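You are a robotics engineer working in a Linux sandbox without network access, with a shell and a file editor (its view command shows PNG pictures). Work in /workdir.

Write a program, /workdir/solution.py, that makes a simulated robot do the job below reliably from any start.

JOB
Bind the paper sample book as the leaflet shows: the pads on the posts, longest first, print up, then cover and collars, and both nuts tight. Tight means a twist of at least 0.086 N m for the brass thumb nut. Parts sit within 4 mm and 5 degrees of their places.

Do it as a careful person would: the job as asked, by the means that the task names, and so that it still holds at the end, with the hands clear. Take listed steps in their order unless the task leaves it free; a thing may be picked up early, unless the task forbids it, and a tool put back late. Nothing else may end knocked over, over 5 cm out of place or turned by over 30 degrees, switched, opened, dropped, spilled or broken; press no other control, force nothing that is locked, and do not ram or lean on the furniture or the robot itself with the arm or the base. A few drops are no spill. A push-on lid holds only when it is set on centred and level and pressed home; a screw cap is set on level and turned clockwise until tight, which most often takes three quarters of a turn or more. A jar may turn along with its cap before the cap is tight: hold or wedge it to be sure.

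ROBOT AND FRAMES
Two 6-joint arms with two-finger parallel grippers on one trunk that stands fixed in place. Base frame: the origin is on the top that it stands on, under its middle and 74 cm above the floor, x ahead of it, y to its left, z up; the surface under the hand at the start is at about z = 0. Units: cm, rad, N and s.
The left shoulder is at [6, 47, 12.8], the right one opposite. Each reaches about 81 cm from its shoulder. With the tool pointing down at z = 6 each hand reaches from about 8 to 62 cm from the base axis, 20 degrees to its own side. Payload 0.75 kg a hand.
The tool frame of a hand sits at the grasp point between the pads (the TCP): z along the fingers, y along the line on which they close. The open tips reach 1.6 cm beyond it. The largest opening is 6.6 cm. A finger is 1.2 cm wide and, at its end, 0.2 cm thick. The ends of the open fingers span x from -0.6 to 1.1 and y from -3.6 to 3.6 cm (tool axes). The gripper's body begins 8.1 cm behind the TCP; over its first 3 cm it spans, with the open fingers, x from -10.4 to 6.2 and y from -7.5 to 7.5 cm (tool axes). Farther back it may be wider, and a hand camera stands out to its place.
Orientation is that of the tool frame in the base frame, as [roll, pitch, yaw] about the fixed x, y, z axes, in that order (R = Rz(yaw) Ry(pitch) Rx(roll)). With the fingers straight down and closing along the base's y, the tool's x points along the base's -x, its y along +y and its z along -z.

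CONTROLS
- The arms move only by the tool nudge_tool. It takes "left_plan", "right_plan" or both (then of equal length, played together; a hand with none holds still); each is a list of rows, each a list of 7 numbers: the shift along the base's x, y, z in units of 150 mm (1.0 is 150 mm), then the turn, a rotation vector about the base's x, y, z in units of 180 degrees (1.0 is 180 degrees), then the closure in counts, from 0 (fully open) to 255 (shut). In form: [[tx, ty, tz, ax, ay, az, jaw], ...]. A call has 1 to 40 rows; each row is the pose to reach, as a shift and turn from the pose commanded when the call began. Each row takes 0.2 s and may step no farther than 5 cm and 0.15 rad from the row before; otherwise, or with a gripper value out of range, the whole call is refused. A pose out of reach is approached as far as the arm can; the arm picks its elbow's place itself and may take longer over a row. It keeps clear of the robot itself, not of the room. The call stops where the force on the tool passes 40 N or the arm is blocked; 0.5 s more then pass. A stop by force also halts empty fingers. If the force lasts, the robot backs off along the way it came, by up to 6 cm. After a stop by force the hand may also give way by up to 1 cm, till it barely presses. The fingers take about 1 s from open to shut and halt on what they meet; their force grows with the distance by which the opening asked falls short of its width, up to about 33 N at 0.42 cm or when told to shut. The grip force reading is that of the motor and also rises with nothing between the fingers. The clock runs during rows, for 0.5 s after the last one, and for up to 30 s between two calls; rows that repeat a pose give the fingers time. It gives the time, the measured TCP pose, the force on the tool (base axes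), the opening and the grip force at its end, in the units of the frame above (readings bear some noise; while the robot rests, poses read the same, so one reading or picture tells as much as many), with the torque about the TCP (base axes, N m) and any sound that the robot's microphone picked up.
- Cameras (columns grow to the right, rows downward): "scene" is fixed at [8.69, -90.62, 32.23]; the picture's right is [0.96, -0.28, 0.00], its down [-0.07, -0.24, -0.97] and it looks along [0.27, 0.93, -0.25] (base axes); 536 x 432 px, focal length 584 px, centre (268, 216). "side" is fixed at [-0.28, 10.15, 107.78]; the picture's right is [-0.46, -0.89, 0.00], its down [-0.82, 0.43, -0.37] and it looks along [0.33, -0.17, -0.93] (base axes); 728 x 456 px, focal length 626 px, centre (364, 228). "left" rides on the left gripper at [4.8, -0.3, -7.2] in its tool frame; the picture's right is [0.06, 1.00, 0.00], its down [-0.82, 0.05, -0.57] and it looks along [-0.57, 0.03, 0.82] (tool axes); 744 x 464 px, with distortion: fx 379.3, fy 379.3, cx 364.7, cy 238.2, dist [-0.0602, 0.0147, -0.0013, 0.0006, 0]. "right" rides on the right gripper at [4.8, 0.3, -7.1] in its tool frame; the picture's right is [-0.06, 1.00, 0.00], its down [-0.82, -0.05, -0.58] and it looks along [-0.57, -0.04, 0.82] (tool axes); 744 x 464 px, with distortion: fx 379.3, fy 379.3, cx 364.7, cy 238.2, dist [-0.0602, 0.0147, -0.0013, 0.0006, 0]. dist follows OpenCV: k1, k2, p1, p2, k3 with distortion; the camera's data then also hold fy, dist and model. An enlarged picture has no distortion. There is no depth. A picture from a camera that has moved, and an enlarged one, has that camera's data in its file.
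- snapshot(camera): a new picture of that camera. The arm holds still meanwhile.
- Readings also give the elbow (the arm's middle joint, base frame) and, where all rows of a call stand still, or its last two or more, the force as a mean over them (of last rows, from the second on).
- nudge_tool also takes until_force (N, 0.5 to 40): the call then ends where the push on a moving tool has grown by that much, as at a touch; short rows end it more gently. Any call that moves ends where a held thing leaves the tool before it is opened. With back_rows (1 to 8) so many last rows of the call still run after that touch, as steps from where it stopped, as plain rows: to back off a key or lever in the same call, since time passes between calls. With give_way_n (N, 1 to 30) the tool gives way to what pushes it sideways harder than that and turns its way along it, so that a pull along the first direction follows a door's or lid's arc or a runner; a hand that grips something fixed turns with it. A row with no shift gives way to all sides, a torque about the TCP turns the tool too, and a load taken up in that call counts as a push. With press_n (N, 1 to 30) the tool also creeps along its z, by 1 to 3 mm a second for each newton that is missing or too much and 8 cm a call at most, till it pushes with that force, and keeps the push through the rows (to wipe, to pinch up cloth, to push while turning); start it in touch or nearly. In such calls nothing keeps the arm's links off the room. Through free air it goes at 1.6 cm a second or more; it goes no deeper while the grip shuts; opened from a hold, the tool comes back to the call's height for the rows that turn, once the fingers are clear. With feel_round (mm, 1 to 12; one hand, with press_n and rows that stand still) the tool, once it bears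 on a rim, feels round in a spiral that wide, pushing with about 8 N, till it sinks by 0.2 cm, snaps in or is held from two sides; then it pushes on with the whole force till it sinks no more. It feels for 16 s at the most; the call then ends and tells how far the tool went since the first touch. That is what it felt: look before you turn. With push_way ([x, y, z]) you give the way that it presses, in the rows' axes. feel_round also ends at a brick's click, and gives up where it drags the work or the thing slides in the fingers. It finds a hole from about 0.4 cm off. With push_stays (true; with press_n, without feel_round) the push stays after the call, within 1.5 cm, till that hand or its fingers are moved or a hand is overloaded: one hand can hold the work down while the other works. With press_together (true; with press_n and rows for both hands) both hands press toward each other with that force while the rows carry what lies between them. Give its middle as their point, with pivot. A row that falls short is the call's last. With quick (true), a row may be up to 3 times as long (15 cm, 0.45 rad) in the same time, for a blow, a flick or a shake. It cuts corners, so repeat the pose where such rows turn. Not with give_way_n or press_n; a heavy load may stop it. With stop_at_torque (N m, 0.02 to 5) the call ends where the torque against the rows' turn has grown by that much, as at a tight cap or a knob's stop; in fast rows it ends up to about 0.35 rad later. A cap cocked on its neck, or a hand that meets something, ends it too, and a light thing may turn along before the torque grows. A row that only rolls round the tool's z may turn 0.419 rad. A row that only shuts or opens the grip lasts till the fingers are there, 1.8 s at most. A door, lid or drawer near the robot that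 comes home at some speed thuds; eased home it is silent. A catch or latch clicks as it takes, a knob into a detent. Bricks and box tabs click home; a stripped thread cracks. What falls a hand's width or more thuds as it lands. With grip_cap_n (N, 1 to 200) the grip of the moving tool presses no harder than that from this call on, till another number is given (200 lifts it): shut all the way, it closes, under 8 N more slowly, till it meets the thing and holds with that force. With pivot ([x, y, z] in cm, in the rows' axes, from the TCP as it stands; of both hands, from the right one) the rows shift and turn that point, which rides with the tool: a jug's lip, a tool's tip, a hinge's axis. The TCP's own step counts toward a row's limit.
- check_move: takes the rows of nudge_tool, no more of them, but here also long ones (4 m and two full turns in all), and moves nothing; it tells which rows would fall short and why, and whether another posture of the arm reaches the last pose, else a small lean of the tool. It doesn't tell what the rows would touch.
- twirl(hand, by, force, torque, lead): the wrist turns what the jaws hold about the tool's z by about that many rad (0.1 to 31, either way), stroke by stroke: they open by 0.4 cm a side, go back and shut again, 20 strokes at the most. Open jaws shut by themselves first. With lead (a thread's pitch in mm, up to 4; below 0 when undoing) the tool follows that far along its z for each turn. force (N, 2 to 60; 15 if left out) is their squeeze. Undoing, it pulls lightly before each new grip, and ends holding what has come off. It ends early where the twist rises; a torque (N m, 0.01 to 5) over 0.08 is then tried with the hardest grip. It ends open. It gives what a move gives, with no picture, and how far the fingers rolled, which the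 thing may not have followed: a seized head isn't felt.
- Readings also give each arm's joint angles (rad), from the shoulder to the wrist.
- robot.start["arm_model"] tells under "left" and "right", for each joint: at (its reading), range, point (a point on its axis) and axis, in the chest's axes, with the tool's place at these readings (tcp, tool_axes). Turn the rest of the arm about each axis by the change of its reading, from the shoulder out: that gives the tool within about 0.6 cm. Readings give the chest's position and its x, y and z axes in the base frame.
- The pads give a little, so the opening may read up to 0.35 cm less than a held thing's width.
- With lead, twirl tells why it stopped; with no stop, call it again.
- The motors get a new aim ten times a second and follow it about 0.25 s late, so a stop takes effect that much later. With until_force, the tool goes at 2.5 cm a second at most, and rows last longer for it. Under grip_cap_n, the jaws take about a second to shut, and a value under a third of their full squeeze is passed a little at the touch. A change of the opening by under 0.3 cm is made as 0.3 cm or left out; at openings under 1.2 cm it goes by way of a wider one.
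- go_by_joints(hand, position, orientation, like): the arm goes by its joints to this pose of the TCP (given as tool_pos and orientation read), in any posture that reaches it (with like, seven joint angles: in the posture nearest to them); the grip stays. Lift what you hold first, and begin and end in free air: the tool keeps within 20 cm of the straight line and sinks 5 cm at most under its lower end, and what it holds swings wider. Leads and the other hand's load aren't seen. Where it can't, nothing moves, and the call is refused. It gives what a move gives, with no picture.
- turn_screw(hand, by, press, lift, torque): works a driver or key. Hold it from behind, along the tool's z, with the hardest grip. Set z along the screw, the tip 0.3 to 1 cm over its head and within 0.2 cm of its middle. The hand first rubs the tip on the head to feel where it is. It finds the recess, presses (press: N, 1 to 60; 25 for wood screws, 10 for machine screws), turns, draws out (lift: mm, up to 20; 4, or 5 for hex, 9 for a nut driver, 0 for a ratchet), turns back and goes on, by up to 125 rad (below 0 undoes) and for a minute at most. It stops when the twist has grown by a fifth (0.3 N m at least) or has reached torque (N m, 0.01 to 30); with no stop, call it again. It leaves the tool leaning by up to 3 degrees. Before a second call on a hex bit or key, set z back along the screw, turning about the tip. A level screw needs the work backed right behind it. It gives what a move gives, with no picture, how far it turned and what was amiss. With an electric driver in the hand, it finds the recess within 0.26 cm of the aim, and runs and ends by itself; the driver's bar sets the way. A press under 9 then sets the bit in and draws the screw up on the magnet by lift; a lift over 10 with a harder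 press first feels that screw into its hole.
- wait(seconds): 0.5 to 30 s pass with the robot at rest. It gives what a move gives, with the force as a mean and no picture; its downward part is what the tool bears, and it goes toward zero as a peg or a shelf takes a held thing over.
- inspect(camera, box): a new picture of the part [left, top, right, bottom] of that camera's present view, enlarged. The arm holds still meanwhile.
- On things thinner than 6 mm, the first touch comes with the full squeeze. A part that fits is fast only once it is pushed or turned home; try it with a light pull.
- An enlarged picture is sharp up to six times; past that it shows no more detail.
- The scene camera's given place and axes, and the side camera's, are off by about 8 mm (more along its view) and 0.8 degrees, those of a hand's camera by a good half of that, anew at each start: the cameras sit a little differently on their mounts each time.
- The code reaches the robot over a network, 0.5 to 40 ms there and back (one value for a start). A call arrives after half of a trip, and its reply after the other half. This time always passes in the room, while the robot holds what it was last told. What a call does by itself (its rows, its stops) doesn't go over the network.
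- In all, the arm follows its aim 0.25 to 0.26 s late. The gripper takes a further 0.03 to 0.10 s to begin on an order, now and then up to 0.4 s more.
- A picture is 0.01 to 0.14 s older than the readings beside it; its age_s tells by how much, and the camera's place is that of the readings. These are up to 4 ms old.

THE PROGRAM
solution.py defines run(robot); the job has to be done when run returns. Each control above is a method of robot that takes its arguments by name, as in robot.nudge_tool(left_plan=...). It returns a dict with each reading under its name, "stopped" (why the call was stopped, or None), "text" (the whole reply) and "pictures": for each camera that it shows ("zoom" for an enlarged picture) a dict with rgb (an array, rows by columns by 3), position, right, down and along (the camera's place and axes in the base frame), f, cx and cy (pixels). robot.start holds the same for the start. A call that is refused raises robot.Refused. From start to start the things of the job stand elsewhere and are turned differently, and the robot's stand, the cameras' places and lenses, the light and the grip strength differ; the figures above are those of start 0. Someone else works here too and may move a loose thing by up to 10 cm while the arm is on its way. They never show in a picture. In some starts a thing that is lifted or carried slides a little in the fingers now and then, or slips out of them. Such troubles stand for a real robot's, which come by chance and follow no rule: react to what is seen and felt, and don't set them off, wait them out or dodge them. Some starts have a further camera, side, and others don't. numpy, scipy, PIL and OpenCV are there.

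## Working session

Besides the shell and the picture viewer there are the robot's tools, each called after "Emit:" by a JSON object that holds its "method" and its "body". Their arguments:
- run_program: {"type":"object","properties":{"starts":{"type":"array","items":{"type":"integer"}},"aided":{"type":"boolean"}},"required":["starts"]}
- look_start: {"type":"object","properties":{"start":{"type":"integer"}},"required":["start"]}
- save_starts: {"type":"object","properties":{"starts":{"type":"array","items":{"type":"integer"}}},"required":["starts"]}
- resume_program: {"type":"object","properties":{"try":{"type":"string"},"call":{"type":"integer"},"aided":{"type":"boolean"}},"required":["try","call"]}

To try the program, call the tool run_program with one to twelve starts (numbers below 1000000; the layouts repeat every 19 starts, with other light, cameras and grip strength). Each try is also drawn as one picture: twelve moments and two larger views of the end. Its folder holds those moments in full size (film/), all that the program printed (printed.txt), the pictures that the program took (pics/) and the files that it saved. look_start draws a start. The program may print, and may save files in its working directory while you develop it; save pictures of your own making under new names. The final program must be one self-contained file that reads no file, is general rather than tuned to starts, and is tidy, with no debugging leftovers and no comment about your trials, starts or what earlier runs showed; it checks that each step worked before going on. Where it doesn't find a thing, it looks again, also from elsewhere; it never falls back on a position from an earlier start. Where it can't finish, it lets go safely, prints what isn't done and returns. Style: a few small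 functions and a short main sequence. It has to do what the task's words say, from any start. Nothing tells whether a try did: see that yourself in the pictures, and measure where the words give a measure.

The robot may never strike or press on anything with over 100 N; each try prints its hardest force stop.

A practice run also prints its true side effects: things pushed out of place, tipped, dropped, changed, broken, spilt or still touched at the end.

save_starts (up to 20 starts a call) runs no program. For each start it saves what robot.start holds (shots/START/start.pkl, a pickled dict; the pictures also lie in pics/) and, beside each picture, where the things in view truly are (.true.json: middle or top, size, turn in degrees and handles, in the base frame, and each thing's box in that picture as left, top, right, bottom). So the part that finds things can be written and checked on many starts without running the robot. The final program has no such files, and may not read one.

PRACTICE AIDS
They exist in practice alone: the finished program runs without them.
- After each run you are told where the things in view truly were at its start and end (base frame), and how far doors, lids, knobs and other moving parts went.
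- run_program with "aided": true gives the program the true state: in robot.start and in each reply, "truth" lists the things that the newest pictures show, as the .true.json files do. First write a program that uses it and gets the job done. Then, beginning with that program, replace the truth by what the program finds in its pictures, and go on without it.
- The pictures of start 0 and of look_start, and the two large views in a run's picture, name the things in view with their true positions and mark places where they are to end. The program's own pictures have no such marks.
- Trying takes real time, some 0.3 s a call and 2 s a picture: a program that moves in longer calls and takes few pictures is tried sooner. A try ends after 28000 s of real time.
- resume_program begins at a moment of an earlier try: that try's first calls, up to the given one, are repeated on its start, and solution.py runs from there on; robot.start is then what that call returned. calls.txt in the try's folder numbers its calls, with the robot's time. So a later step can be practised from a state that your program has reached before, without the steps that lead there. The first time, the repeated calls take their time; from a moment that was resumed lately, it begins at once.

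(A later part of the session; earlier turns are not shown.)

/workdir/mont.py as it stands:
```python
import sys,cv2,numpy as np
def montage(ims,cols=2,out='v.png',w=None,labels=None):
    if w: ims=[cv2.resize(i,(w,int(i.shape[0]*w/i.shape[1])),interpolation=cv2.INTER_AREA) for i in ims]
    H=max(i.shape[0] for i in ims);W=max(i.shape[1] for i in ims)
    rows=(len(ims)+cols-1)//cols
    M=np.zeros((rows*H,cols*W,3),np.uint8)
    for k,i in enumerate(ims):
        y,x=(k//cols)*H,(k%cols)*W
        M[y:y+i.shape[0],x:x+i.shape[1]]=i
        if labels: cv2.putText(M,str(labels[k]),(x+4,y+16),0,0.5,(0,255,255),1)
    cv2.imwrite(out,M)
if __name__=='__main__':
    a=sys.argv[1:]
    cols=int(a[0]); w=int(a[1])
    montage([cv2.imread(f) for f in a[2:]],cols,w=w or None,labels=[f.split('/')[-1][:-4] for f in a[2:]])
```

Emit:
{"method": "run_program", "body": {"starts": [133,134,137,138,143,145,147,151,116,120,123,130], "aided": true}}

```text
start 133: the program ran to its end; ended at 1015 s after 592 calls; force stops 0; side effects: wj pad red is still touched; picture: runs/039_start133/film.png
truly, at the start (base frame, cm): black sample pad middle [32.1, -36.9, 1.7], turned -86.0 degrees; purple sample pad middle [35.9, 43.1, 1.7], turned -106.0 degrees; blue sample pad middle [31.2, 26.6, 1.7], turned -106.0 degrees; teal sample pad middle [30.9, -19.7, 1.7], turned -86.0 degrees; green sample pad middle [33.5, 34.9, 1.7], turned -106.0 degrees; yellow sample pad middle [30.3, -11.2, 1.7], turned -86.0 degrees; orange sample pad middle [31.5, -28.3, 1.7], turned -86.0 degrees; red sample pad middle [28.8, 18.3, 1.7], turned -106.0 degrees; pink sample pad middle [46.6, 23.0, 1.7], turned -90.0 degrees; leather cover middle [46.7, 14.4, 1.7], turned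 -90.0 degrees; steel collar middle [46.6, -6.0, 0.3], turned -32.0 degrees; steel collar middle [15.8, -6.3, 0.3], turned -169.0 degrees; brass thumb nut middle [50.4, -6.5, 0.6], turned -52.0 degrees; brass thumb nut middle [41.0, -45.2, 0.6], turned -133.0 degrees; back board middle [31.3, 0.0, 4.4], turned -90.0 degrees; ribbed rest middle [31.2, -24.0, 0.7], turned -86.0 degrees
truly, at the end (base frame, cm): black sample pad middle [31.6, 0.0, 1.3], turned -90.0 degrees; purple sample pad middle [32.4, 0.1, 1.9], turned -90.0 degrees; blue sample pad middle [33.1, 0.1, 2.5], turned -90.0 degrees; teal sample pad middle [33.9, 0.1, 3.1], turned -91.0 degrees; green sample pad middle [34.6, 0.1, 3.7], turned -91.0 degrees; yellow sample pad middle [35.4, 0.1, 4.3], turned -91.0 degrees; orange sample pad middle [36.1, 0.0, 4.9], turned -90.0 degrees; red sample pad middle [28.7, 18.2, 5.7], turned -106.0 degrees; pink sample pad middle [46.6, 23.0, 1.7], turned -90.0 degrees; leather cover middle [46.7, 14.4, 1.7], turned -90.0 degrees; steel collar middle [46.6, -6.0, 0.3], turned -32.0 degrees; steel collar middle [15.8, -6.3, 0.3], turned -169.0 degrees; brass thumb nut middle [50.4, -6.5, 0.6], turned -52.0 degrees; brass thumb nut middle [41.0, -45.2, 0.6], turned -133.0 degrees; ribbed rest middle [32.3, 30.7, 0.7], turned -106.0 degrees; ribbed rest middle [46.6, 18.7, 0.7], turned -90.0 degrees
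[117] blue pad: DROP at [-7.7  8.6  8.7]
[241] teal pad: DROP at [-4.4 -6.7  8.3]
[363] green pad: DROP at [-3.5  7.8  9.1]
[441] yellow pad: DROP at [-3.2  0.7  8.1]
[518] orange pad: DROP at [-7.8  0.6  9.4]
stuck

start 134: the program ran to its end; ended at 1030 s after 610 calls; force stops 0; side effects: wj pad red is still touched; picture: runs/039_start134/film.png
truly, at the start (base frame, cm): black sample pad middle [20.7, -28.1, 1.7], turned -97.0 degrees; purple sample pad middle [32.0, 50.0, 1.7], turned -90.0 degrees; blue sample pad middle [32.1, 32.8, 1.7], turned -90.0 degrees; teal sample pad middle [22.6, -11.1, 1.7], turned -97.0 degrees; green sample pad middle [32.0, 41.4, 1.7], turned -90.0 degrees; yellow sample pad middle [23.6, -2.5, 1.7], turned -97.0 degrees; orange sample pad middle [21.6, -19.6, 1.7], turned -97.0 degrees; red sample pad middle [32.2, 24.2, 1.7], turned -90.0 degrees; pink sample pad middle [48.6, 35.0, 1.7], turned -88.0 degrees; leather cover middle [48.9, 26.4, 1.7], turned -88.0 degrees; steel collar middle [33.7, 17.2, 0.3], turned -4.0 degrees; steel collar middle [34.2, -6.7, 0.3], turned -125.0 degrees; brass thumb nut middle [49.0, 13.4, 0.6], turned 18.0 degrees; brass thumb nut middle [43.6, -26.0, 0.6], turned 104.0 degrees; back board middle [31.3, 10.0, 4.4], turned -90.0 degrees; ribbed rest middle [22.1, -15.3, 0.7], turned -97.0 degrees
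truly, at the end (base frame, cm): black sample pad middle [31.7, 10.0, 1.3], turned -90.0 degrees; purple sample pad middle [32.4, 10.0, 1.9], turned -89.0 degrees; blue sample pad middle [33.2, 9.8, 2.5], turned -88.0 degrees; teal sample pad middle [33.9, 9.7, 3.1], turned -88.0 degrees; green sample pad middle [34.6, 10.0, 3.7], turned -90.0 degrees; yellow sample pad middle [35.4, 10.0, 4.3], turned -90.0 degrees; orange sample pad middle [36.2, 10.1, 4.9], turned -90.0 degrees; red sample pad middle [32.1, 24.5, 5.5], turned -88.0 degrees; pink sample pad middle [48.6, 35.0, 1.7], turned -88.0 degrees; leather cover middle [48.9, 26.4, 1.7], turned -88.0 degrees; steel collar middle [33.4, 18.8, 0.3], turned -22.0 degrees; steel collar middle [34.2, -6.7, 0.3], turned -125.0 degrees; brass thumb nut middle [49.0, 13.4, 0.6], turned 18.0 degrees; brass thumb nut middle [43.6, -26.0, 0.6], turned 104.0 degrees; ribbed rest middle [32.1, 37.1, 0.7], turned -90.0 degrees; back board middle [31.3, 10.0, 4.4], turned -90.0 degrees
[128] blue pad: DROP at [-6.9  7.5  9.1]
[212] teal pad: DROP at [-6.   0.2  8.6]
[291] green pad: DROP at [-4.4  2.7  8.2]
[432] yellow pad: DROP at [-9.6  0.6  8.1]
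[533] orange pad: DROP at [-6.  -1.1  8.3]
stuck

start 137: the program ran to its end; ended at 1293 s after 764 calls; force stops 0; side effects: wj pad orange is still touched; picture: runs/039_start137/film.png
truly, at the start (base frame, cm): black sample pad middle [30.4, -48.9, 1.7], turned -93.0 degrees; purple sample pad middle [24.5, 30.8, 1.7], turned -81.0 degrees; blue sample pad middle [27.3, 13.8, 1.7], turned -81.0 degrees; teal sample pad middle [31.3, -31.7, 1.7], turned -93.0 degrees; green sample pad middle [25.9, 22.3, 1.7], turned -81.0 degrees; yellow sample pad middle [31.7, -23.1, 1.7], turned -93.0 degrees; orange sample pad middle [30.8, -40.3, 1.7], turned -93.0 degrees; red sample pad middle [28.7, 5.4, 1.7], turned -81.0 degrees; pink sample pad middle [47.5, 22.4, 1.7], turned -126.0 degrees; leather cover middle [42.4, 15.5, 1.7], turned -126.0 degrees; steel collar middle [50.5, -53.9, 0.3], turned -6.0 degrees; steel collar middle [43.7, -1.2, 0.3], turned -132.0 degrees; brass thumb nut middle [21.2, -22.5, 0.6], turned 53.0 degrees; brass thumb nut middle [40.5, -38.4, 0.6], turned -167.0 degrees; ribbed rest middle [31.1, -36.0, 0.7], turned -93.0 degrees; peg board middle [47.0, -32.0, 0.7], turned -90.0 degrees
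truly, at the end (base frame, cm): black sample pad middle [31.7, -10.0, 1.3], turned -90.0 degrees; purple sample pad middle [32.5, -10.0, 1.9], turned -90.0 degrees; blue sample pad middle [33.2, -10.0, 2.5], turned -90.0 degrees; teal sample pad middle [33.9, -10.1, 3.1], turned -90.0 degrees; green sample pad middle [34.6, -10.1, 3.7], turned -90.0 degrees; yellow sample pad middle [35.3, -10.1, 4.3], turned -90.0 degrees; orange sample pad middle [30.8, -40.4, 5.5], turned -93.0 degrees; red sample pad middle [28.7, 5.3, 1.7], turned -81.0 degrees; pink sample pad middle [47.5, 22.4, 1.7], turned -126.0 degrees; leather cover middle [42.4, 15.5, 1.7], turned -126.0 degrees; steel collar middle [50.5, -53.9, 0.3], turned -6.0 degrees; steel collar middle [43.7, -1.2, 0.3], turned -132.0 degrees; brass thumb nut middle [21.2, -22.5, 0.6], turned 53.0 degrees; brass thumb nut middle [40.5, -38.4, 0.6], turned -167.0 degrees; ribbed rest middle [31.1, -36.0, 0.7], turned -93.0 degrees; peg board middle [47.0, -32.0, 0.7], turned -90.0 degrees
[96] purple pad: stopped in row 6 (right hand): the held thing left the tool; th
[206] blue pad: DROP at [-3.2 -6.6  9.2]
[247] blue pad: the fingers missed it
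[286] blue pad: it is not where it was seen
[323] blue pad: it is not where it was seen
[402] teal pad: DROP at [-4.6 -7.5  9.2]
[491] green pad: it is not where it was seen
[540] green pad: DROP at [-9.6 -6.1  8.5]
[603] green pad: stopped in row 6 (right hand): the held thing left the tool; the
[683] yellow pad: DROP at [-6.1  0.9  8. ]
stuck

start 138: the program ran to its end; ended at 1015 s after 605 calls; force stops 0; side effects: wj pad red is still touched; picture: runs/039_start138/film.png
truly, at the start (base frame, cm): black sample pad middle [27.6, -28.5, 1.7], turned -79.0 degrees; purple sample pad middle [28.6, 52.0, 1.7], turned -91.0 degrees; blue sample pad middle [28.2, 34.8, 1.7], turned -91.0 degrees; teal sample pad middle [24.3, -11.6, 1.7], turned -79.0 degrees; green sample pad middle [28.4, 43.4, 1.7], turned -91.0 degrees; yellow sample pad middle [22.7, -3.2, 1.7], turned -79.0 degrees; orange sample pad middle [25.9, -20.1, 1.7], turned -79.0 degrees; red sample pad middle [27.9, 26.2, 1.7], turned -91.0 degrees; pink sample pad middle [45.5, 31.4, 1.7], turned -100.0 degrees; leather cover middle [44.0, 23.0, 1.7], turned -100.0 degrees; steel collar middle [54.8, -16.3, 0.3], turned 153.0 degrees; steel collar middle [45.9, -35.0, 0.3], turned -146.0 degrees; brass thumb nut middle [48.7, 13.7, 0.6], turned -32.0 degrees; brass thumb nut middle [50.8, -23.9, 0.6], turned 81.0 degrees; ribbed rest middle [25.1, -15.9, 0.7], turned -79.0 degrees; peg board middle [47.0, -12.0, 0.7], turned -90.0 degrees
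truly, at the end (base frame, cm): black sample pad middle [31.7, 10.1, 1.3], turned -90.0 degrees; purple sample pad middle [32.5, 10.0, 1.9], turned -90.0 degrees; blue sample pad middle [33.2, 10.1, 2.5], turned -90.0 degrees; teal sample pad middle [33.9, 10.0, 3.1], turned -90.0 degrees; green sample pad middle [34.6, 10.1, 3.7], turned -90.0 degrees; yellow sample pad middle [35.4, 10.0, 4.3], turned -90.0 degrees; orange sample pad middle [36.2, 10.0, 4.9], turned -89.0 degrees; red sample pad middle [27.9, 26.3, 5.5], turned -91.0 degrees; pink sample pad middle [45.5, 31.4, 1.7], turned -100.0 degrees; leather cover middle [44.0, 23.0, 1.7], turned -100.0 degrees; steel collar middle [54.8, -16.3, 0.3], turned 153.0 degrees; steel collar middle [45.9, -35.0, 0.3], turned -146.0 degrees; brass thumb nut middle [48.7, 13.7, 0.6], turned -32.0 degrees; brass thumb nut middle [50.8, -23.9, 0.6], turned 81.0 degrees; ribbed rest middle [28.3, 39.1, 0.7], turned -91.0 degrees; ribbed rest middle [44.8, 27.2, 0.7], turned -100.0 degrees
[60] black pad: it is not where it was seen
[169] blue pad: DROP at [-9.7 -0.6  8.5]
[274] teal pad: DROP at [-7.9 -1.2  9.3]
[351] green pad: DROP at [-9.  1.  9.]
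[430] yellow pad: DROP at [-8.4 -0.8  8.7]
[531] orange pad: DROP at [-7.5  3.   9.5]
stuck

start 143: the program ran to its end; ended at 1346 s after 756 calls; force stops 0; side effects: wj pad orange is still touched; picture: runs/039_start143/film.png
truly, at the start (base frame, cm): black sample pad middle [29.7, -47.5, 1.7], turned -92.0 degrees; purple sample pad middle [25.6, 38.4, 1.7], turned -85.0 degrees; blue sample pad middle [27.1, 21.3, 1.7], turned -85.0 degrees; teal sample pad middle [30.3, -30.3, 1.7], turned -92.0 degrees; green sample pad middle [26.3, 29.8, 1.7], turned -85.0 degrees; yellow sample pad middle [30.6, -21.7, 1.7], turned -92.0 degrees; orange sample pad middle [30.0, -38.9, 1.7], turned -92.0 degrees; red sample pad middle [27.8, 12.7, 1.7], turned -85.0 degrees; pink sample pad middle [47.5, 23.7, 1.7], turned -106.0 degrees; leather cover middle [45.2, 15.4, 1.7], turned -106.0 degrees; steel collar middle [48.2, -1.9, 0.3], turned 160.0 degrees; steel collar middle [38.5, 8.2, 0.3], turned -104.0 degrees; brass thumb nut middle [50.4, -10.3, 0.6], turned -175.0 degrees; brass thumb nut middle [23.7, -12.4, 0.6], turned -66.0 degrees; back board middle [31.3, -5.0, 4.4], turned -90.0 degrees; ribbed rest middle [30.2, -34.6, 0.7], turned -92.0 degrees
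truly, at the end (base frame, cm): black sample pad middle [31.7, -5.0, 1.3], turned -90.0 degrees; purple sample pad middle [32.4, -4.9, 1.9], turned -90.0 degrees; blue sample pad middle [33.2, -4.7, 2.5], turned -92.0 degrees; teal sample pad middle [34.0, -4.7, 3.1], turned -92.0 degrees; green sample pad middle [34.7, -4.7, 3.7], turned -92.0 degrees; yellow sample pad middle [35.4, -4.9, 4.3], turned -90.0 degrees; orange sample pad middle [30.0, -38.9, 5.6], turned -92.0 degrees; red sample pad middle [27.8, 12.8, 1.7], turned -85.0 degrees; pink sample pad middle [47.5, 23.7, 1.7], turned -106.0 degrees; leather cover middle [45.2, 15.4, 1.7], turned -106.0 degrees; steel collar middle [48.2, -1.9, 0.3], turned 160.0 degrees; brass thumb nut middle [50.4, -10.3, 0.6], turned -175.0 degrees; brass thumb nut middle [21.7, -18.9, 0.7], turned -86.0 degrees; ribbed rest middle [30.2, -34.6, 0.7], turned -92.0 degrees; peg board middle [47.0, -27.0, 0.7], turned -90.0 degrees; ribbed rest middle [26.7, 25.7, 0.7], turned -85.0 degrees
[104] blue pad: DROP at [-6.8  5.9  8.1]
[188] teal pad: DROP at [-4.1 -1.5  8.1]
[263] green pad: DROP at [-5.4  3.1  8.8]
[299] green pad: it is not where it was seen
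[337] green pad: it is not where it was seen
[422] yellow pad: DROP at [-7.6 -4.8  8.2]
stuck

start 145: the program ran to its end; ended at 1393 s after 805 calls; force stops 0; side effects: wj pad orange is still touched; picture: runs/039_start145/film.png
truly, at the start (base frame, cm): black sample pad middle [24.6, -27.1, 1.7], turned -104.0 degrees; purple sample pad middle [33.4, 50.2, 1.7], turned -104.0 degrees; blue sample pad middle [29.2, 33.5, 1.7], turned -104.0 degrees; teal sample pad middle [28.8, -10.4, 1.7], turned -104.0 degrees; green sample pad middle [31.3, 41.9, 1.7], turned -104.0 degrees; yellow sample pad middle [30.9, -2.1, 1.7], turned -104.0 degrees; orange sample pad middle [26.7, -18.7, 1.7], turned -104.0 degrees; red sample pad middle [27.1, 25.2, 1.7], turned -104.0 degrees; pink sample pad middle [44.9, 36.8, 1.7], turned -95.0 degrees; leather cover middle [44.2, 28.2, 1.7], turned -95.0 degrees; steel collar middle [48.7, -30.1, 0.3], turned -28.0 degrees; steel collar middle [46.1, 1.6, 0.3], turned 104.0 degrees; brass thumb nut middle [51.9, -25.4, 0.6], turned 143.0 degrees; brass thumb nut middle [47.8, 9.9, 0.6], turned -141.0 degrees; back board middle [31.3, 10.0, 4.4], turned -90.0 degrees; leaflet middle [64.2, 11.8, 13.3], turned -89.0 degrees
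truly, at the end (base frame, cm): black sample pad middle [31.6, 10.0, 1.3], turned -90.0 degrees; purple sample pad middle [32.4, 9.9, 1.9], turned -90.0 degrees; blue sample pad middle [33.2, 9.6, 2.5], turned -88.0 degrees; teal sample pad middle [33.9, 9.7, 3.1], turned -88.0 degrees; green sample pad middle [34.7, 9.7, 3.7], turned -88.0 degrees; yellow sample pad middle [35.4, 9.8, 4.3], turned -88.0 degrees; orange sample pad middle [22.7, 17.9, 4.9], turned -90.0 degrees; red sample pad middle [27.5, 24.7, 1.7], turned -102.0 degrees; pink sample pad middle [44.9, 36.8, 1.7], turned -95.0 degrees; leather cover middle [44.2, 28.2, 1.7], turned -95.0 degrees; steel collar middle [48.7, -30.1, 0.3], turned -28.0 degrees; steel collar middle [46.1, 1.6, 0.3], turned 104.0 degrees; brass thumb nut middle [51.9, -25.4, 0.6], turned 143.0 degrees; brass thumb nut middle [47.8, 9.9, 0.6], turned -141.0 degrees; back board middle [31.3, 9.9, 4.4], turned -90.0 degrees; ribbed rest middle [30.5, 37.8, 0.7], turned -103.0 degrees
[134] blue pad: DROP at [-9.7  7.2  8.3]
[175] blue pad: the fingers missed it
[218] blue pad: the fingers missed it
[338] teal pad: DROP at [-7.9  1.9  8.8]
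[480] green pad: DROP at [-8.8 -0.9  9.5]
[567] yellow pad: DROP at [-2.7  2.9  9. ]
[719] orange pad: DROP at [-9.   4.5  8.8]
stuck

start 147: the program ran to its end; ended at 1151 s after 668 calls; force stops 0; side effects: wj pad red is still touched; picture: runs/039_start147/film.png
truly, at the start (base frame, cm): black sample pad middle [27.5, -39.7, 1.7], turned -96.0 degrees; purple sample pad middle [23.9, 36.8, 1.7], turned -72.0 degrees; blue sample pad middle [29.1, 20.4, 1.7], turned -72.0 degrees; teal sample pad middle [29.4, -22.6, 1.7], turned -96.0 degrees; green sample pad middle [26.5, 28.6, 1.7], turned -72.0 degrees; yellow sample pad middle [30.3, -14.1, 1.7], turned -96.0 degrees; orange sample pad middle [28.4, -31.2, 1.7], turned -96.0 degrees; red sample pad middle [31.7, 12.2, 1.7], turned -72.0 degrees; pink sample pad middle [44.7, 20.7, 1.7], turned -95.0 degrees; leather cover middle [43.9, 12.1, 1.7], turned -95.0 degrees; steel collar middle [43.1, -8.8, 0.3], turned 44.0 degrees; steel collar middle [52.1, 6.3, 0.3], turned 34.0 degrees; brass thumb nut middle [27.3, -7.4, 0.6], turned -165.0 degrees; brass thumb nut middle [35.0, -6.6, 0.6], turned 114.0 degrees; ribbed rest middle [28.9, -26.9, 0.7], turned -96.0 degrees; peg board middle [47.0, -22.0, 0.7], turned -90.0 degrees
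truly, at the end (base frame, cm): black sample pad middle [31.6, 0.0, 1.3], turned -90.0 degrees; purple sample pad middle [32.4, 0.0, 1.9], turned -90.0 degrees; blue sample pad middle [33.1, -0.1, 2.5], turned -90.0 degrees; teal sample pad middle [33.9, -0.1, 3.1], turned -90.0 degrees; green sample pad middle [34.6, -0.1, 3.7], turned -90.0 degrees; yellow sample pad middle [35.4, -0.1, 4.3], turned -90.0 degrees; orange sample pad middle [36.2, -0.1, 4.9], turned -90.0 degrees; red sample pad middle [31.7, 12.3, 5.6], turned -72.0 degrees; pink sample pad middle [44.7, 20.7, 1.7], turned -95.0 degrees; leather cover middle [43.9, 12.1, 1.7], turned -95.0 degrees; steel collar middle [43.1, -8.8, 0.3], turned 44.0 degrees; steel collar middle [52.1, 6.3, 0.3], turned 34.0 degrees; brass thumb nut middle [27.2, -7.4, 0.6], turned -163.0 degrees; brass thumb nut middle [35.1, -6.6, 0.6], turned 114.0 degrees; ribbed rest middle [44.3, 16.4, 0.7], turned -95.0 degrees; back board middle [31.3, 0.0, 4.4], turned -90.0 degrees
[122] blue pad: DROP at [-3.2  1.8  8.9]
[160] blue pad: it is not where it was seen
[237] teal pad: DROP at [-8.9 -4.   9.1]
[315] green pad: DROP at [-8.1  8.3  9. ]
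[389] yellow pad: DROP at [-5.5 -6.2  8.2]
[493] orange pad: DROP at [-5.8 -5.6  8.7]
[623] red pad: stopped in row 6 (left hand): the held thing left the tool; the co
stuck

start 151: the program ran to its end; ended at 990 s after 603 calls; force stops 0; side effects: wj pad red is still touched; picture: runs/039_start151/film.png
truly, at the start (base frame, cm): black sample pad middle [32.8, -53.6, 1.7], turned -91.0 degrees; purple sample pad middle [18.2, 30.3, 1.7], turned -88.0 degrees; blue sample pad middle [18.9, 13.1, 1.7], turned -88.0 degrees; teal sample pad middle [33.0, -36.4, 1.7], turned -91.0 degrees; green sample pad middle [18.6, 21.7, 1.7], turned -88.0 degrees; yellow sample pad middle [33.1, -27.8, 1.7], turned -91.0 degrees; orange sample pad middle [32.9, -45.0, 1.7], turned -91.0 degrees; red sample pad middle [19.2, 4.5, 1.7], turned -88.0 degrees; pink sample pad middle [44.0, 22.3, 1.7], turned -61.0 degrees; leather cover middle [48.2, 14.8, 1.7], turned -61.0 degrees; steel collar middle [52.5, -21.9, 0.3], turned 114.0 degrees; steel collar middle [49.4, 1.0, 0.3], turned -153.0 degrees; brass thumb nut middle [34.9, 6.0, 0.6], turned 164.0 degrees; brass thumb nut middle [16.0, -37.6, 0.6], turned 24.0 degrees; reply card pack middle [67.0, 35.0, 4.5], turned -83.0 degrees; ribbed rest middle [32.9, -40.7, 0.7], turned -91.0 degrees
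truly, at the end (base frame, cm): black sample pad middle [31.7, -10.0, 1.3], turned -90.0 degrees; purple sample pad middle [32.4, -10.0, 1.9], turned -90.0 degrees; blue sample pad middle [33.2, -10.0, 2.5], turned -90.0 degrees; teal sample pad middle [33.9, -10.0, 3.1], turned -90.0 degrees; green sample pad middle [34.6, -10.1, 3.7], turned -90.0 degrees; yellow sample pad middle [35.4, -10.0, 4.3], turned -90.0 degrees; orange sample pad middle [36.2, -10.0, 4.9], turned -90.0 degrees; red sample pad middle [19.1, 4.6, 5.3], turned -88.0 degrees; pink sample pad middle [44.0, 22.3, 1.7], turned -61.0 degrees; leather cover middle [48.2, 14.8, 1.7], turned -61.0 degrees; steel collar middle [52.5, -21.9, 0.3], turned 114.0 degrees; steel collar middle [49.4, 1.0, 0.3], turned -153.0 degrees; brass thumb nut middle [34.9, 6.0, 0.6], turned 164.0 degrees; brass thumb nut middle [16.0, -37.6, 0.6], turned 24.0 degrees; ribbed rest middle [18.7, 17.4, 0.7], turned -88.0 degrees; back board middle [31.3, -10.0, 4.4], turned -90.0 degrees
[165] blue pad: DROP at [-5.  -0.6  8.8]
[246] teal pad: DROP at [-7.7  0.9  9.2]
[347] green pad: DROP at [-9.4 -6.4  9.2]
[446] yellow pad: DROP at [-6.6  0.2  8.2]
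[524] orange pad: DROP at [-9.8  0.8  8.2]
stuck

start 116: the program ran to its end; ended at 1195 s after 728 calls; force stops 0; side effects: wj pad red is still touched; picture: runs/039_start116/film.png
truly, at the start (base frame, cm): black sample pad middle [25.1, -32.0, 1.7], turned -109.0 degrees; purple sample pad middle [34.6, 53.7, 1.7], turned -97.0 degrees; blue sample pad middle [32.4, 36.6, 1.7], turned -97.0 degrees; teal sample pad middle [30.6, -15.7, 1.7], turned -109.0 degrees; green sample pad middle [33.5, 45.2, 1.7], turned -97.0 degrees; yellow sample pad middle [33.3, -7.5, 1.7], turned -109.0 degrees; orange sample pad middle [27.9, -23.9, 1.7], turned -109.0 degrees; red sample pad middle [31.3, 28.1, 1.7], turned -97.0 degrees; pink sample pad middle [47.7, 34.2, 1.7], turned -92.0 degrees; leather cover middle [47.4, 25.7, 1.7], turned -92.0 degrees; steel collar middle [20.1, 3.0, 0.3], turned -12.0 degrees; steel collar middle [43.0, 0.6, 0.3], turned -57.0 degrees; brass thumb nut middle [44.9, -21.1, 0.7], turned 88.0 degrees; brass thumb nut middle [29.7, 0.6, 0.6], turned -164.0 degrees; back board middle [31.3, 10.0, 4.4], turned -90.0 degrees; ribbed rest middle [29.2, -19.8, 0.7], turned -109.0 degrees
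truly, at the end (base frame, cm): black sample pad middle [31.7, 10.0, 1.3], turned -90.0 degrees; purple sample pad middle [32.4, 10.1, 1.9], turned -90.0 degrees; blue sample pad middle [33.1, 10.1, 2.5], turned -90.0 degrees; teal sample pad middle [33.9, 10.1, 3.1], turned -90.0 degrees; green sample pad middle [34.6, 10.1, 3.7], turned -90.0 degrees; yellow sample pad middle [35.3, 10.1, 4.3], turned -90.0 degrees; orange sample pad middle [36.1, 10.1, 4.9], turned -90.0 degrees; red sample pad middle [31.3, 28.2, 5.6], turned -97.0 degrees; pink sample pad middle [47.7, 34.2, 1.7], turned -92.0 degrees; leather cover middle [47.4, 25.7, 1.7], turned -92.0 degrees; steel collar middle [20.1, 3.0, 0.3], turned -12.0 degrees; brass thumb nut middle [44.9, -21.1, 0.7], turned 88.0 degrees; brass thumb nut middle [29.7, 0.6, 0.6], turned -164.0 degrees; ribbed rest middle [33.0, 40.9, 0.7], turned -97.0 degrees; ribbed rest middle [47.6, 29.9, 0.7], turned -92.0 degrees; back board middle [31.3, 10.0, 4.4], turned -90.0 degrees
[140] blue pad: DROP at [-3.   5.5  8. ]
[237] teal pad: DROP at [-5.2  6.1  9.2]
[337] green pad: DROP at [-9.2  0.6  9.4]
[416] yellow pad: DROP at [-3.2  3.   9.4]
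[527] yellow pad: stopped in row 17 (left hand): the held thing left the tool; th
[631] orange pad: DROP at [-8.1  4.8  8.4]
stuck

start 120: the program ran to its end; ended at 1044 s after 633 calls; force stops 0; side effects: wj pad red is still touched; picture: runs/039_start120/film.png
truly, at the start (base frame, cm): black sample pad middle [29.2, -27.1, 1.7], turned -65.0 degrees; purple sample pad middle [28.5, 50.5, 1.7], turned -97.0 degrees; blue sample pad middle [26.5, 33.4, 1.7], turned -97.0 degrees; teal sample pad middle [21.9, -11.5, 1.7], turned -65.0 degrees; green sample pad middle [27.5, 41.9, 1.7], turned -97.0 degrees; yellow sample pad middle [18.3, -3.7, 1.7], turned -65.0 degrees; orange sample pad middle [25.5, -19.3, 1.7], turned -65.0 degrees; red sample pad middle [25.4, 24.9, 1.7], turned -97.0 degrees; pink sample pad middle [44.9, 27.9, 1.7], turned -57.0 degrees; leather cover middle [49.6, 20.7, 1.7], turned -57.0 degrees; steel collar middle [38.6, -10.6, 0.3], turned 171.0 degrees; steel collar middle [38.6, -0.1, 0.3], turned 6.0 degrees; brass thumb nut middle [48.7, 7.9, 0.6], turned -162.0 degrees; brass thumb nut middle [49.1, -10.1, 1.4], turned -40.0 degrees; back board middle [31.3, 10.0, 4.4], turned -90.0 degrees; ribbed rest middle [23.7, -15.4, 0.7], turned -65.0 degrees
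truly, at the end (base frame, cm): black sample pad middle [31.6, 10.0, 1.3], turned -90.0 degrees; purple sample pad middle [32.4, 10.0, 1.9], turned -90.0 degrees; blue sample pad middle [33.2, 9.9, 2.5], turned -89.0 degrees; teal sample pad middle [33.9, 9.9, 3.1], turned -88.0 degrees; green sample pad middle [34.7, 10.3, 3.7], turned -92.0 degrees; yellow sample pad middle [35.5, 10.1, 4.3], turned -90.0 degrees; orange sample pad middle [36.1, 10.1, 4.9], turned -90.0 degrees; red sample pad middle [25.5, 24.9, 5.5], turned -96.0 degrees; pink sample pad middle [44.9, 27.9, 1.7], turned -57.0 degrees; leather cover middle [49.6, 20.7, 1.7], turned -57.0 degrees; steel collar middle [38.6, -10.6, 0.3], turned 171.0 degrees; steel collar middle [38.6, -0.1, 0.3], turned 6.0 degrees; brass thumb nut middle [48.7, 7.9, 0.6], turned -162.0 degrees; brass thumb nut middle [49.1, -10.1, 1.4], turned -40.0 degrees; ribbed rest middle [27.0, 37.7, 0.7], turned -97.0 degrees; back board middle [31.3, 10.1, 4.4], turned -90.0 degrees
[146] blue pad: stopped in row 8 (left hand): the held thing left the tool; the c
[251] teal pad: DROP at [-6.5  0.6  9.5]
[330] green pad: DROP at [-4.9  3.6  8.5]
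[371] green pad: the fingers missed it
[449] yellow pad: DROP at [-4.5  0.9  8.4]
[553] orange pad: DROP at [-2.7  6.8  8.6]
stuck

start 123: the program ran to its end; ended at 1315 s after 764 calls; force stops 0; side effects: wj pad orange is still touched; picture: runs/039_start123/film.png
truly, at the start (base frame, cm): black sample pad middle [24.9, -29.6, 1.7], turned -97.0 degrees; purple sample pad middle [24.8, 48.0, 1.7], turned -88.0 degrees; blue sample pad middle [25.5, 30.8, 1.7], turned -88.0 degrees; teal sample pad middle [26.9, -12.6, 1.7], turned -97.0 degrees; green sample pad middle [25.2, 39.4, 1.7], turned -88.0 degrees; yellow sample pad middle [27.9, -4.0, 1.7], turned -97.0 degrees; orange sample pad middle [25.9, -21.1, 1.7], turned -97.0 degrees; red sample pad middle [25.9, 22.2, 1.7], turned -88.0 degrees; pink sample pad middle [45.9, 35.6, 1.7], turned -102.0 degrees; leather cover middle [44.2, 27.1, 1.7], turned -102.0 degrees; steel collar middle [38.1, -31.3, 0.3], turned 58.0 degrees; steel collar middle [48.5, 7.7, 0.3], turned -34.0 degrees; brass thumb nut middle [43.0, -25.5, 0.6], turned -162.0 degrees; brass thumb nut middle [32.9, 3.3, 0.6], turned 54.0 degrees; back board middle [31.3, 10.0, 4.4], turned -90.0 degrees; ribbed rest middle [26.4, -16.8, 0.7], turned -97.0 degrees
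truly, at the end (base frame, cm): black sample pad middle [31.6, 10.0, 1.3], turned -90.0 degrees; purple sample pad middle [32.4, 10.0, 1.9], turned -90.0 degrees; blue sample pad middle [33.1, 10.1, 2.5], turned -90.0 degrees; teal sample pad middle [33.9, 10.0, 3.1], turned -90.0 degrees; green sample pad middle [34.7, 10.0, 3.7], turned -90.0 degrees; yellow sample pad middle [35.4, 10.0, 4.3], turned -90.0 degrees; orange sample pad middle [15.8, -3.7, 4.1], turned -89.0 degrees; red sample pad middle [18.8, 23.6, 1.1], turned -89.0 degrees; pink sample pad middle [45.9, 35.6, 1.7], turned -102.0 degrees; leather cover middle [44.2, 27.1, 1.7], turned -102.0 degrees; steel collar middle [38.1, -31.3, 0.3], turned 58.0 degrees; steel collar middle [48.5, 7.7, 0.3], turned -34.0 degrees; brass thumb nut middle [43.0, -25.5, 0.6], turned -162.0 degrees; brass thumb nut middle [32.9, 3.3, 0.6], turned 54.0 degrees; ribbed rest middle [26.4, -16.9, 0.7], turned -97.0 degrees; back board middle [31.3, 10.0, 4.4], turned -90.0 degrees
[65] black pad: stopped in row 6 (left hand): the held thing left the tool; the 
[171] blue pad: stopped in row 6 (left hand): the held thing left the tool; the c
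[218] blue pad: DROP at [-5.1  7.3  8.4]
[323] teal pad: DROP at [-8.4  6.   8.4]
[359] teal pad: it is not where it was seen
[397] teal pad: it is not where it was seen
[498] green pad: DROP at [-9.9  2.6  8.1]
[576] yellow pad: DROP at [-6.6  8.5  8.4]
stuck

start 130: the program ran to its end; ended at 1139 s after 686 calls; force stops 0; side effects: wj pad red is still touched; picture: runs/039_start130/film.png
truly, at the start (base frame, cm): black sample pad middle [24.6, -32.5, 1.7], turned -98.0 degrees; purple sample pad middle [23.8, 48.0, 1.7], turned -102.0 degrees; blue sample pad middle [20.3, 31.2, 1.7], turned -102.0 degrees; teal sample pad middle [26.9, -15.5, 1.7], turned -98.0 degrees; green sample pad middle [22.0, 39.6, 1.7], turned -102.0 degrees; yellow sample pad middle [28.1, -7.0, 1.7], turned -98.0 degrees; orange sample pad middle [25.8, -24.0, 1.7], turned -98.0 degrees; red sample pad middle [18.6, 22.8, 1.7], turned -102.0 degrees; pink sample pad middle [43.3, 40.5, 1.7], turned -52.0 degrees; leather cover middle [48.6, 33.6, 1.7], turned -52.0 degrees; steel collar middle [29.0, 0.7, 0.3], turned 0.0 degrees; steel collar middle [36.2, 19.3, 0.3], turned 177.0 degrees; brass thumb nut middle [32.6, 21.0, 0.6], turned -113.0 degrees; brass thumb nut middle [49.1, 11.4, 0.6], turned 179.0 degrees; back board middle [31.3, 10.0, 4.4], turned -90.0 degrees; peg board middle [47.0, -12.0, 0.7], turned -90.0 degrees
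truly, at the end (base frame, cm): black sample pad middle [31.7, 10.0, 1.3], turned -90.0 degrees; purple sample pad middle [32.4, 10.1, 1.9], turned -90.0 degrees; blue sample pad middle [33.1, 10.1, 2.5], turned -90.0 degrees; teal sample pad middle [33.9, 9.9, 3.1], turned -89.0 degrees; green sample pad middle [34.6, 10.0, 3.7], turned -90.0 degrees; yellow sample pad middle [35.3, 10.1, 4.3], turned -90.0 degrees; orange sample pad middle [36.1, 10.1, 4.9], turned -90.0 degrees; red sample pad middle [18.7, 22.8, 5.6], turned -101.0 degrees; pink sample pad middle [43.3, 40.5, 1.7], turned -52.0 degrees; leather cover middle [48.6, 33.6, 1.7], turned -52.0 degrees; steel collar middle [29.0, 0.7, 0.3], turned 0.0 degrees; steel collar middle [36.5, 22.3, 0.3], turned 160.0 degrees; brass thumb nut middle [34.8, 23.9, 0.6], turned -113.0 degrees; brass thumb nut middle [49.1, 11.4, 0.6], turned 179.0 degrees; ribbed rest middle [21.2, 35.4, 0.7], turned -102.0 degrees; back board middle [31.3, 10.0, 4.4], turned -90.0 degrees
[130] blue pad: DROP at [-7.6  1.9  8.8]
[258] teal pad: DROP at [-9.6  1.9  8.8]
[335] green pad: DROP at [-5.   5.8  8.1]
[410] yellow pad: DROP at [-5.5  7.6  8.6]
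[552] orange pad: DROP at [-2.8  6.7  8.8]
stuck
```

```bash
cd /workdir; f(){ echo "== $1"; awk -F'[][]' -v a=$2 -v b=$3 '$2>=a && $2<=b' runs/039_start$1/trace.txt | grep -vE "STATE|hover|sink|settle|posts" | sed 's/np.float64//g;s/array//g' | cut -c1-130; }; f 137 206 370; f 143 263 380; f 143 422 740;
```

```text
== 137
[206] PRINT blue pad: DROP at [-3.2 -6.6  9.2]
[238] SEARCH blue pad (([ 37.6, -16.6,   2.2]), (3.0), (10.0))
[238] PLAN blue pad right from [ 37.6 -16.6   2.4] 3.0 tilt 24.0 to [ 40.6 -10.2   2.8] -0.0 True
[241]   fit ok 1.00 [ 0.1 -0.7 -0.7] [-0.3  0.6  0.1] at [ 37.59 -16.66   2.36]
[243]   fit ok 1.00 [0.4 0.1 0. ] [ 0.  -0.1  0. ] at [ 37.63 -16.65   2.37]
[246]   press [0.6 3.7 8.1] [ 0.8 -0.8  0.1] [-2.7, 1.1, 17.4]
[247]   grip 255 0.0 [ 35.32 -16.26   4.25]
[247] PRINT blue pad: the fingers missed it
[281] SEARCH blue pad (([ 37.6, -16.6,   2.1]), (3.0), (10.0))
[281] PLAN blue pad right from [ 37.6 -16.6   2.4] 3.0 tilt 12.0 to [11.  -9.   0.6] 90.0 False
[284]   fit ok 0.97 [ 0.8 -0.9 -2.3] [0.  0.4 0.1] at [ 37.66 -16.69   2.18]
[286]   fit BAD 0.00 [-10. -10.   0.] [0. 0. 0.] at [ 36.66 -17.69   2.18]
[286] PRINT blue pad: it is not where it was seen
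[318] SEARCH blue pad (([ 37.6, -16.7,   2.1]), (3.0), (10.0))
[318] PLAN blue pad right from [ 37.6 -16.6   2.4] 3.0 tilt 24.0 to [ 12.  -12.    0.6] 90.0 False
[321]   fit ok 0.98 [ 1.1 -0.7 -2.2] [0.1 0.1 0.2] at [ 37.67 -16.69   2.17]
[323]   fit BAD 0.00 [-10. -10.   0.] [0. 0. 0.] at [ 36.67 -17.69   2.17]
[323] PRINT blue pad: it is not where it was seen
[355] SEARCH blue pad (([ 37.6, -16.6,   2.2]), (3.0), (10.0))
[355] PLAN blue pad right from [ 37.6 -16.6   2.4] 3.0 tilt 12.0 to [ 40.6 -10.2   2.8] -0.0 True
[358]   fit ok 1.00 [ 0.2 -0.8 -1.3] [-0.3  0.4 -0. ] at [ 37.61 -16.68   2.31]
[360]   fit ok 1.00 [0.5 0.2 0.1] [0.2 0.  0.1] at [ 37.65 -16.66   2.32]
[365]   press [0.7 0.9 1.5] [ 0.5 -0.2  0.1] [-1.4, -0.5, 19.5]
[366]   grip 255 5.48 [ 35.57 -16.48   3.51]
[368]   held ok 1.00 [-0.3  0.1 -0.1] [0.6 0.1 0.5] at [ 37.47 -16.69   6.16]
[370]   held ok 0.96 [-0.  0.  0.] [ 0.1 -0.3  0.1] at [ 35.36 -10.27  10.22]
== 143
[263] PRINT green pad: DROP at [-5.4  3.1  8.8]
[295] SEARCH green pad (([23.2,  1.6,  1.3]), (179.0), (14.0))
[295] PLAN green pad right from [23.2  1.7  1.5] 179.0 tilt 12.0 to [40.3 -5.3  4. ] -1.0 True
[299]   fit BAD 0.61 [-2.  -2.7  0.6] [0.5 0.2 0.2] at [23.02  1.39  1.61]
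[299] PRINT green pad: it is not where it was seen
[332] SEARCH green pad (([34.9,  1.4,  1.3]), (-1.0), (14.0))
[332] PLAN green pad right from [34.9  1.4  1.6] -1.0 tilt 24.0 to [ 16.  -16.    0.6] 0.0 False
[335]   fit ok 1.00 [ 1.1 -1.3 -0.7] [0.4 0.8 0. ] at [34.96  1.32  1.48]
[337]   fit BAD 0.11 [-8.3 -8.5  1. ] [ 0.  -2.4 -1.2] at [34.14  0.46  1.58]
[337] PRINT green pad: it is not where it was seen
[369] SEARCH green pad (([28.2,  4.2,  0.6]), (-2.0), (1.0))
[369] PLAN green pad right from [28.2  4.2  0.6] -2.0 tilt 0.0 to [40.3 -5.3  4. ] -1.0 True
[372]   fit ok 1.00 [ 0.9 -0.8  3. ] [-0.   0.4  0.3] at [28.3   4.13  0.93]
[374]   fit ok 1.00 [ 0.4  0.8 -0. ] [-0.3  0.5 -0.1] at [28.34  4.21  0.93]
[380]   press [-0.6  0.5  3. ] [ 0.5  0.4 -0. ] [-0.2, 0.1, 17.5]
== 143
[422] PRINT yellow pad: DROP at [-7.6 -4.8  8.2]
[454] SEARCH yellow pad (([ 32.6, -10.2,   2.5]), (-2.0), (40.0))
[454] PLAN yellow pad right from [ 32.6 -10.3   2.7] -2.0 tilt 12.0 to [40.3 -5.3  4.6] -1.0 True
[456]   grip 255 0.0 [ 27.47 -12.92   7.16]
[461]   press [ 0.5 -0.1  1.3] [ 0.2  0.2 -0.2] [-7.7, -13.0, 10.8]
[463]   wipe [-4.9 -4.9  0. ] None [ 23.34 -14.38   2.08] [-1.1, -1.4, -0.3]
[465] DRAG None
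[497] SEARCH yellow pad (([ 32.6, -10.2,   2.1]), (-4.0), (36.0))
[497] PLAN yellow pad right from [ 32.6 -10.4   2.3] -4.0 tilt 12.0 to [ 20.  -20.    0.6] 30.0 False
[499]   grip 255 0.0 [ 27.05 -12.72   6.84]
[503]   press [ 0.2 -0.9  4.4] [ 0.1 -0.   0.1] [-9.0, -19.1, 18.5]
[505]   wipe [ 4.9 -4.9  0. ] None [ 32.81 -14.23   2.27] [-0.8, -1.9, 0.3]
[507] DRAG None
[539] SEARCH yellow pad (([ 32.8, -10.3,   2. ]), (-3.0), (32.0))
[539] PLAN yellow pad right from [ 32.8 -10.5   2.2] -3.0 tilt 12.0 to [ 20.  -20.    0.6] 30.0 False
[541]   grip 255 0.0 [ 27.5  -12.39   6.96]
[545]   press [ 0.3 -0.9  4.1] [ 0.1 -0.  -0.1] [-6.9, -17.9, 16.2]
[547]   wipe [ 4.9 -4.9  0. ] None [ 32.94 -14.12   1.95] [-3.0, -2.1, -0.4]
[549] DRAG None
[581] SEARCH yellow pad (([ 33. , -10.3,   2. ]), (-3.0), (32.0))
[581] PLAN yellow pad right from [ 33.  -10.5   2.2] -3.0 tilt 12.0 to [ 20.  -20.    0.6] 30.0 False
[583]   grip 255 0.0 [ 27.75 -12.44   6.96]
[587]   press [ 0.5 -1.6  3.7] [-0.2 -0.1 -0.1] [-7.2, -16.1, 17.6]
[589]   wipe [ 4.9 -4.9  0. ] None [ 33.3  -14.33   1.97] [-1.3, -1.1, 0.0]
[591] DRAG None
[623] SEARCH yellow pad (([ 33.2, -10.3,   2. ]), (-3.0), (31.0))
[623] PLAN yellow pad right from [ 33.2 -10.5   2.2] -3.0 tilt 12.0 to [ 20.  -20.    0.6] 30.0 False
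[625]   grip 255 0.0 [ 28.02 -12.34   7.02]
[629]   press [-0.7 -1.2  3.7] [0.  0.2 0. ] [-10.2, -18.9, 16.0]
[631]   wipe [-4.9 -4.9  0. ] None [ 23.73 -14.32   2.63] [-1.4, -2.0, 0.2]
[633] DRAG None
[665] SEARCH yellow pad (([ 30. , -13.1,   0.6]), (-1.0), (2.0))
[665] PLAN FAIL yellow pad [ 30.  -13.1   0.6]
[667]   grip 255 0.0 [ 24.77 -13.12   6.07]
[670]   press [-0.5 -0.8  6.3] [0.  0.1 0.4] [-3.4, -4.2, 23.8]
[672]   wipe [-6.1 -3.5  0. ] None [ 19.17 -16.48   2.58] [-1.4, -2.8, 1.7]
[674] DRAG None
[706] SEARCH yellow pad (([ 25. , -15.3,   0.5]), (2.0), (1.0))
[706] PLAN yellow pad right from [ 25.  -15.3   0.5] 2.0 tilt 0.0 to [40.3 -5.3  4.6] -1.0 True
[709]   fit ok 1.00 [1.4 1.  2.7] [0.2 1.3 0.6] at [ 25.14 -15.17   0.79]
[711]   fit ok 0.98 [0.5 0.5 0.5] [-0.   0.3  0. ] at [ 25.2  -15.12   0.84]
[717]   press [-1.2  0.9  1.4] [ 0.4  0.3 -0.8] [-6.1, -1.6, 21.6]
[718]   grip 255 5.47 [ 23.13 -15.22   1.96]
[720]   held ok 1.00 [-0.3 -0.   0.5] [ 0.1  0.  -0.6] at [ 25.12 -15.24   4.71]
[723]   held ok 0.88 [-0.1  0.   0.1] [-0.1 -0.2 -0. ] at [36.74 -5.4   9.99]
[735]   held ok 0.88 [ 0.2 -0.1 -0.2] [ 0.   0.3 -0. ] at [40.57 -5.41  8.16]
[737]   press [-0.8  0.3 -2. ] [ 0.2 -0.   0.2] [2.5, 1.7, 10.5]
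```

```bash
cd /workdir; ls runs/039_start137/d02[4-9]* runs/039_start137/d032* runs/039_start143/d0299* runs/039_start143/d033*; python mont.py 3 600 runs/039_start137/d0243* runs/039_start137/d0284* runs/039_start137/d0286* runs/039_start143/d0299* runs/039_start143/d0335* runs/039_start143/d0337*; f(){ echo "== $1"; awk -F'[][]' -v a=$2 -v b=$3 '$2>=a && $2<=b' runs/039_start$1/trace.txt | grep -vE "STATE|hover|sink|settle|posts" | sed 's/np.float64//g;s/array//g' | cut -c1-130; }; f 145 134 300; f 123 323 440; f 147 122 165; f 120 330 375
```

```text
runs/039_start137/d0241_bluepad_fit.jpg
runs/039_start137/d0243_bluepad_fit.jpg
runs/039_start137/d0284_bluepad_fit.jpg
runs/039_start137/d0286_bluepad_fit.jpg
runs/039_start137/d0321_bluepad_fit.jpg
runs/039_start137/d0323_bluepad_fit.jpg
runs/039_start143/d0299_greenpad_fit.jpg
runs/039_start143/d0335_greenpad_fit.jpg
runs/039_start143/d0337_greenpad_fit.jpg
== 145
[134] PRINT blue pad: DROP at [-9.7  7.2  8.3]
[166] SEARCH blue pad (([30.9, 17.8,  1.2]), (0.0), (12.0))
[166] PLAN blue pad left from [30.9 17.8  1.4] 0.0 tilt 12.0 to [40.7 10.3  2.8] 0.0 True
[169]   fit ok 1.00 [ 0.3 -0.1 -2.8] [ 0.  -0.5  0.2] at [30.96 17.82  1.16]
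[171]   fit ok 1.00 [ 0.6 -0.4  0.2] [-0.1  0.2 -0.1] at [31.01 17.78  1.18]
[174]   press [ 0.5  2.1 12.7] [-0.3 -0.2 -0.1] [-9.5, 15.4, 29.6]
[175]   grip 255 0.0 [28.98 18.24  3.83]
[175] PRINT blue pad: the fingers missed it
[209] SEARCH blue pad (([30.8, 17.4,  1.3]), (1.0), (12.0))
[209] PLAN blue pad left from [30.8 17.5  1.5] 1.0 tilt 24.0 to [40.7 10.3  2.8] 0.0 True
[212]   fit ok 1.00 [ 0.9 -0.5 -2.8] [-0.3 -0.2 -0. ] at [30.89 17.46  1.25]
[214]   fit ok 0.96 [ 0.3 -0.4  0.1] [-0.1  0.1 -0.1] at [30.93 17.41  1.26]
[217]   press [ 0.3  1.1 12. ] [-0.4 -0.7 -0.2] [-12.1, 15.5, 23.5]
[218]   grip 255 0.0 [28.82 17.81  3.67]
[218] PRINT blue pad: the fingers missed it
[252] SEARCH blue pad (([30.7, 16.4,  1.3]), (0.0), (15.0))
[252] PLAN blue pad left from [30.7 16.5  1.6] 0.0 tilt 0.0 to [ 8.  12.   0.6] -90.0 False
[254]   grip 255 0.0 [23.69 17.44  6.92]
[258]   press [ 0.7 -0.2  2.7] [ 0.  -0.1  0.1] [-6.3, 11.3, 15.0]
[260]   wipe [-7. -0.  0.] None [17.38 16.02  3.18] [-1.9, 3.5, 4.5]
[262] DRAG None
[294] SEARCH blue pad (([24.9, 16. ,  1.6]), (2.0), (19.0))
[294] PLAN blue pad left from [24.9 16.1  1.8] 2.0 tilt 12.0 to [40.7 10.3  2.8] 0.0 True
[297]   fit ok 1.00 [ 0.2 -1.2 -3.4] [-0.4 -0.4  0. ] at [24.91 15.95  1.48]
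[299]   fit ok 1.00 [ 0.4 -0.3 -0.1] [ 0.1  0.3 -0.2] at [24.95 15.91  1.47]
== 123
[323] PRINT teal pad: DROP at [-8.4  6.   8.4]
[355] SEARCH teal pad (([18.6, 16. ,  1.8]), (180.0), (4.0))
[355] PLAN teal pad left from [18.6 16.   1.8] 180.0 tilt 0.0 to [40.2 10.   3.4] 0.0 True
[359]   fit BAD 0.14 [  2.9 -10.4  19.5] [-0.4 -0.2 -1.7] at [18.87 15.    3.75]
[359] PRINT teal pad: it is not where it was seen
[392] SEARCH teal pad (([31.8, 16. ,  1.9]), (-0.0), (5.0))
[392] PLAN teal pad left from [31.8 16.   1.9] -0.0 tilt 12.0 to [10.  10.   0.6] -75.0 False
[395]   fit ok 0.97 [ 0.7 -0.9 -0.2] [-0.3  0.4 -0.1] at [31.83 15.91  1.85]
[397]   fit BAD 0.00 [-10. -10.   0.] [ 0. -0.  0.] at [30.83 14.91  1.85]
[397] PRINT teal pad: it is not where it was seen
[429] SEARCH teal pad (([31.8, 16. ,  1.9]), (-0.0), (4.0))
[429] PLAN teal pad left from [31.8 16.   1.9] -0.0 tilt 0.0 to [11.   9.   0.6] -75.0 False
[432]   fit ok 1.00 [ 0.1 -0.3  0.6] [ 0.1  0.1 -0.1] at [31.79 15.94  1.94]
[434]   fit ok 0.98 [ 2.  -0.6 -0.9] [-0.1  0.7  0. ] at [31.99 15.88  1.84]
[439]   press [-0.4 -0.4  1.3] [-0.2 -0.1 -0.2] [-2.4, 4.7, 23.0]
[440]   grip 255 5.51 [19.16 15.68  2.96]
== 147
[122] PRINT blue pad: DROP at [-3.2  1.8  8.9]
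[154] SEARCH blue pad (([22.3,  0.5,  2.8]), (-175.0), (0.0))
[154] PLAN blue pad left from [22.3  0.5  3.1] -175.0 tilt 12.0 to [40.3 -0.   2.8] -0.0 True
[158]   fit ok 0.60 [-1.6  1.  -3.1] [-0.1 -0.1 -0.2] at [22.18  0.64  2.76]
[160]   fit BAD 0.07 [ -5.2 -12.2   1.5] [ 6.9 -8.2 14.8] at [21.66 -0.58  2.91]
[160] PRINT blue pad: it is not where it was seen
== 120
[330] PRINT green pad: DROP at [-4.9  3.6  8.5]
[362] SEARCH green pad (([36.5, 16. ,  1.6]), (-0.0), (20.0))
[362] PLAN green pad left from [36.5 16.1  1.9] -0.0 tilt 12.0 to [12.  10.   0.6] -60.0 False
[365]   fit ok 1.00 [ 1.4  0.1 -4.3] [ 3.2 -0.3  0. ] at [36.64 16.12  1.44]
[367]   fit ok 0.93 [0.6 0.4 0.3] [0.3 0.2 0. ] at [36.7  16.16  1.47]
[370]   press [-0.4 -3.2  7.6] [-0.9 -0.5 -0.1] [-6.9, 12.6, 18.5]
[371]   grip 255 0.0 [25.33 16.09  3.67]
[371] PRINT green pad: the fingers missed it
```

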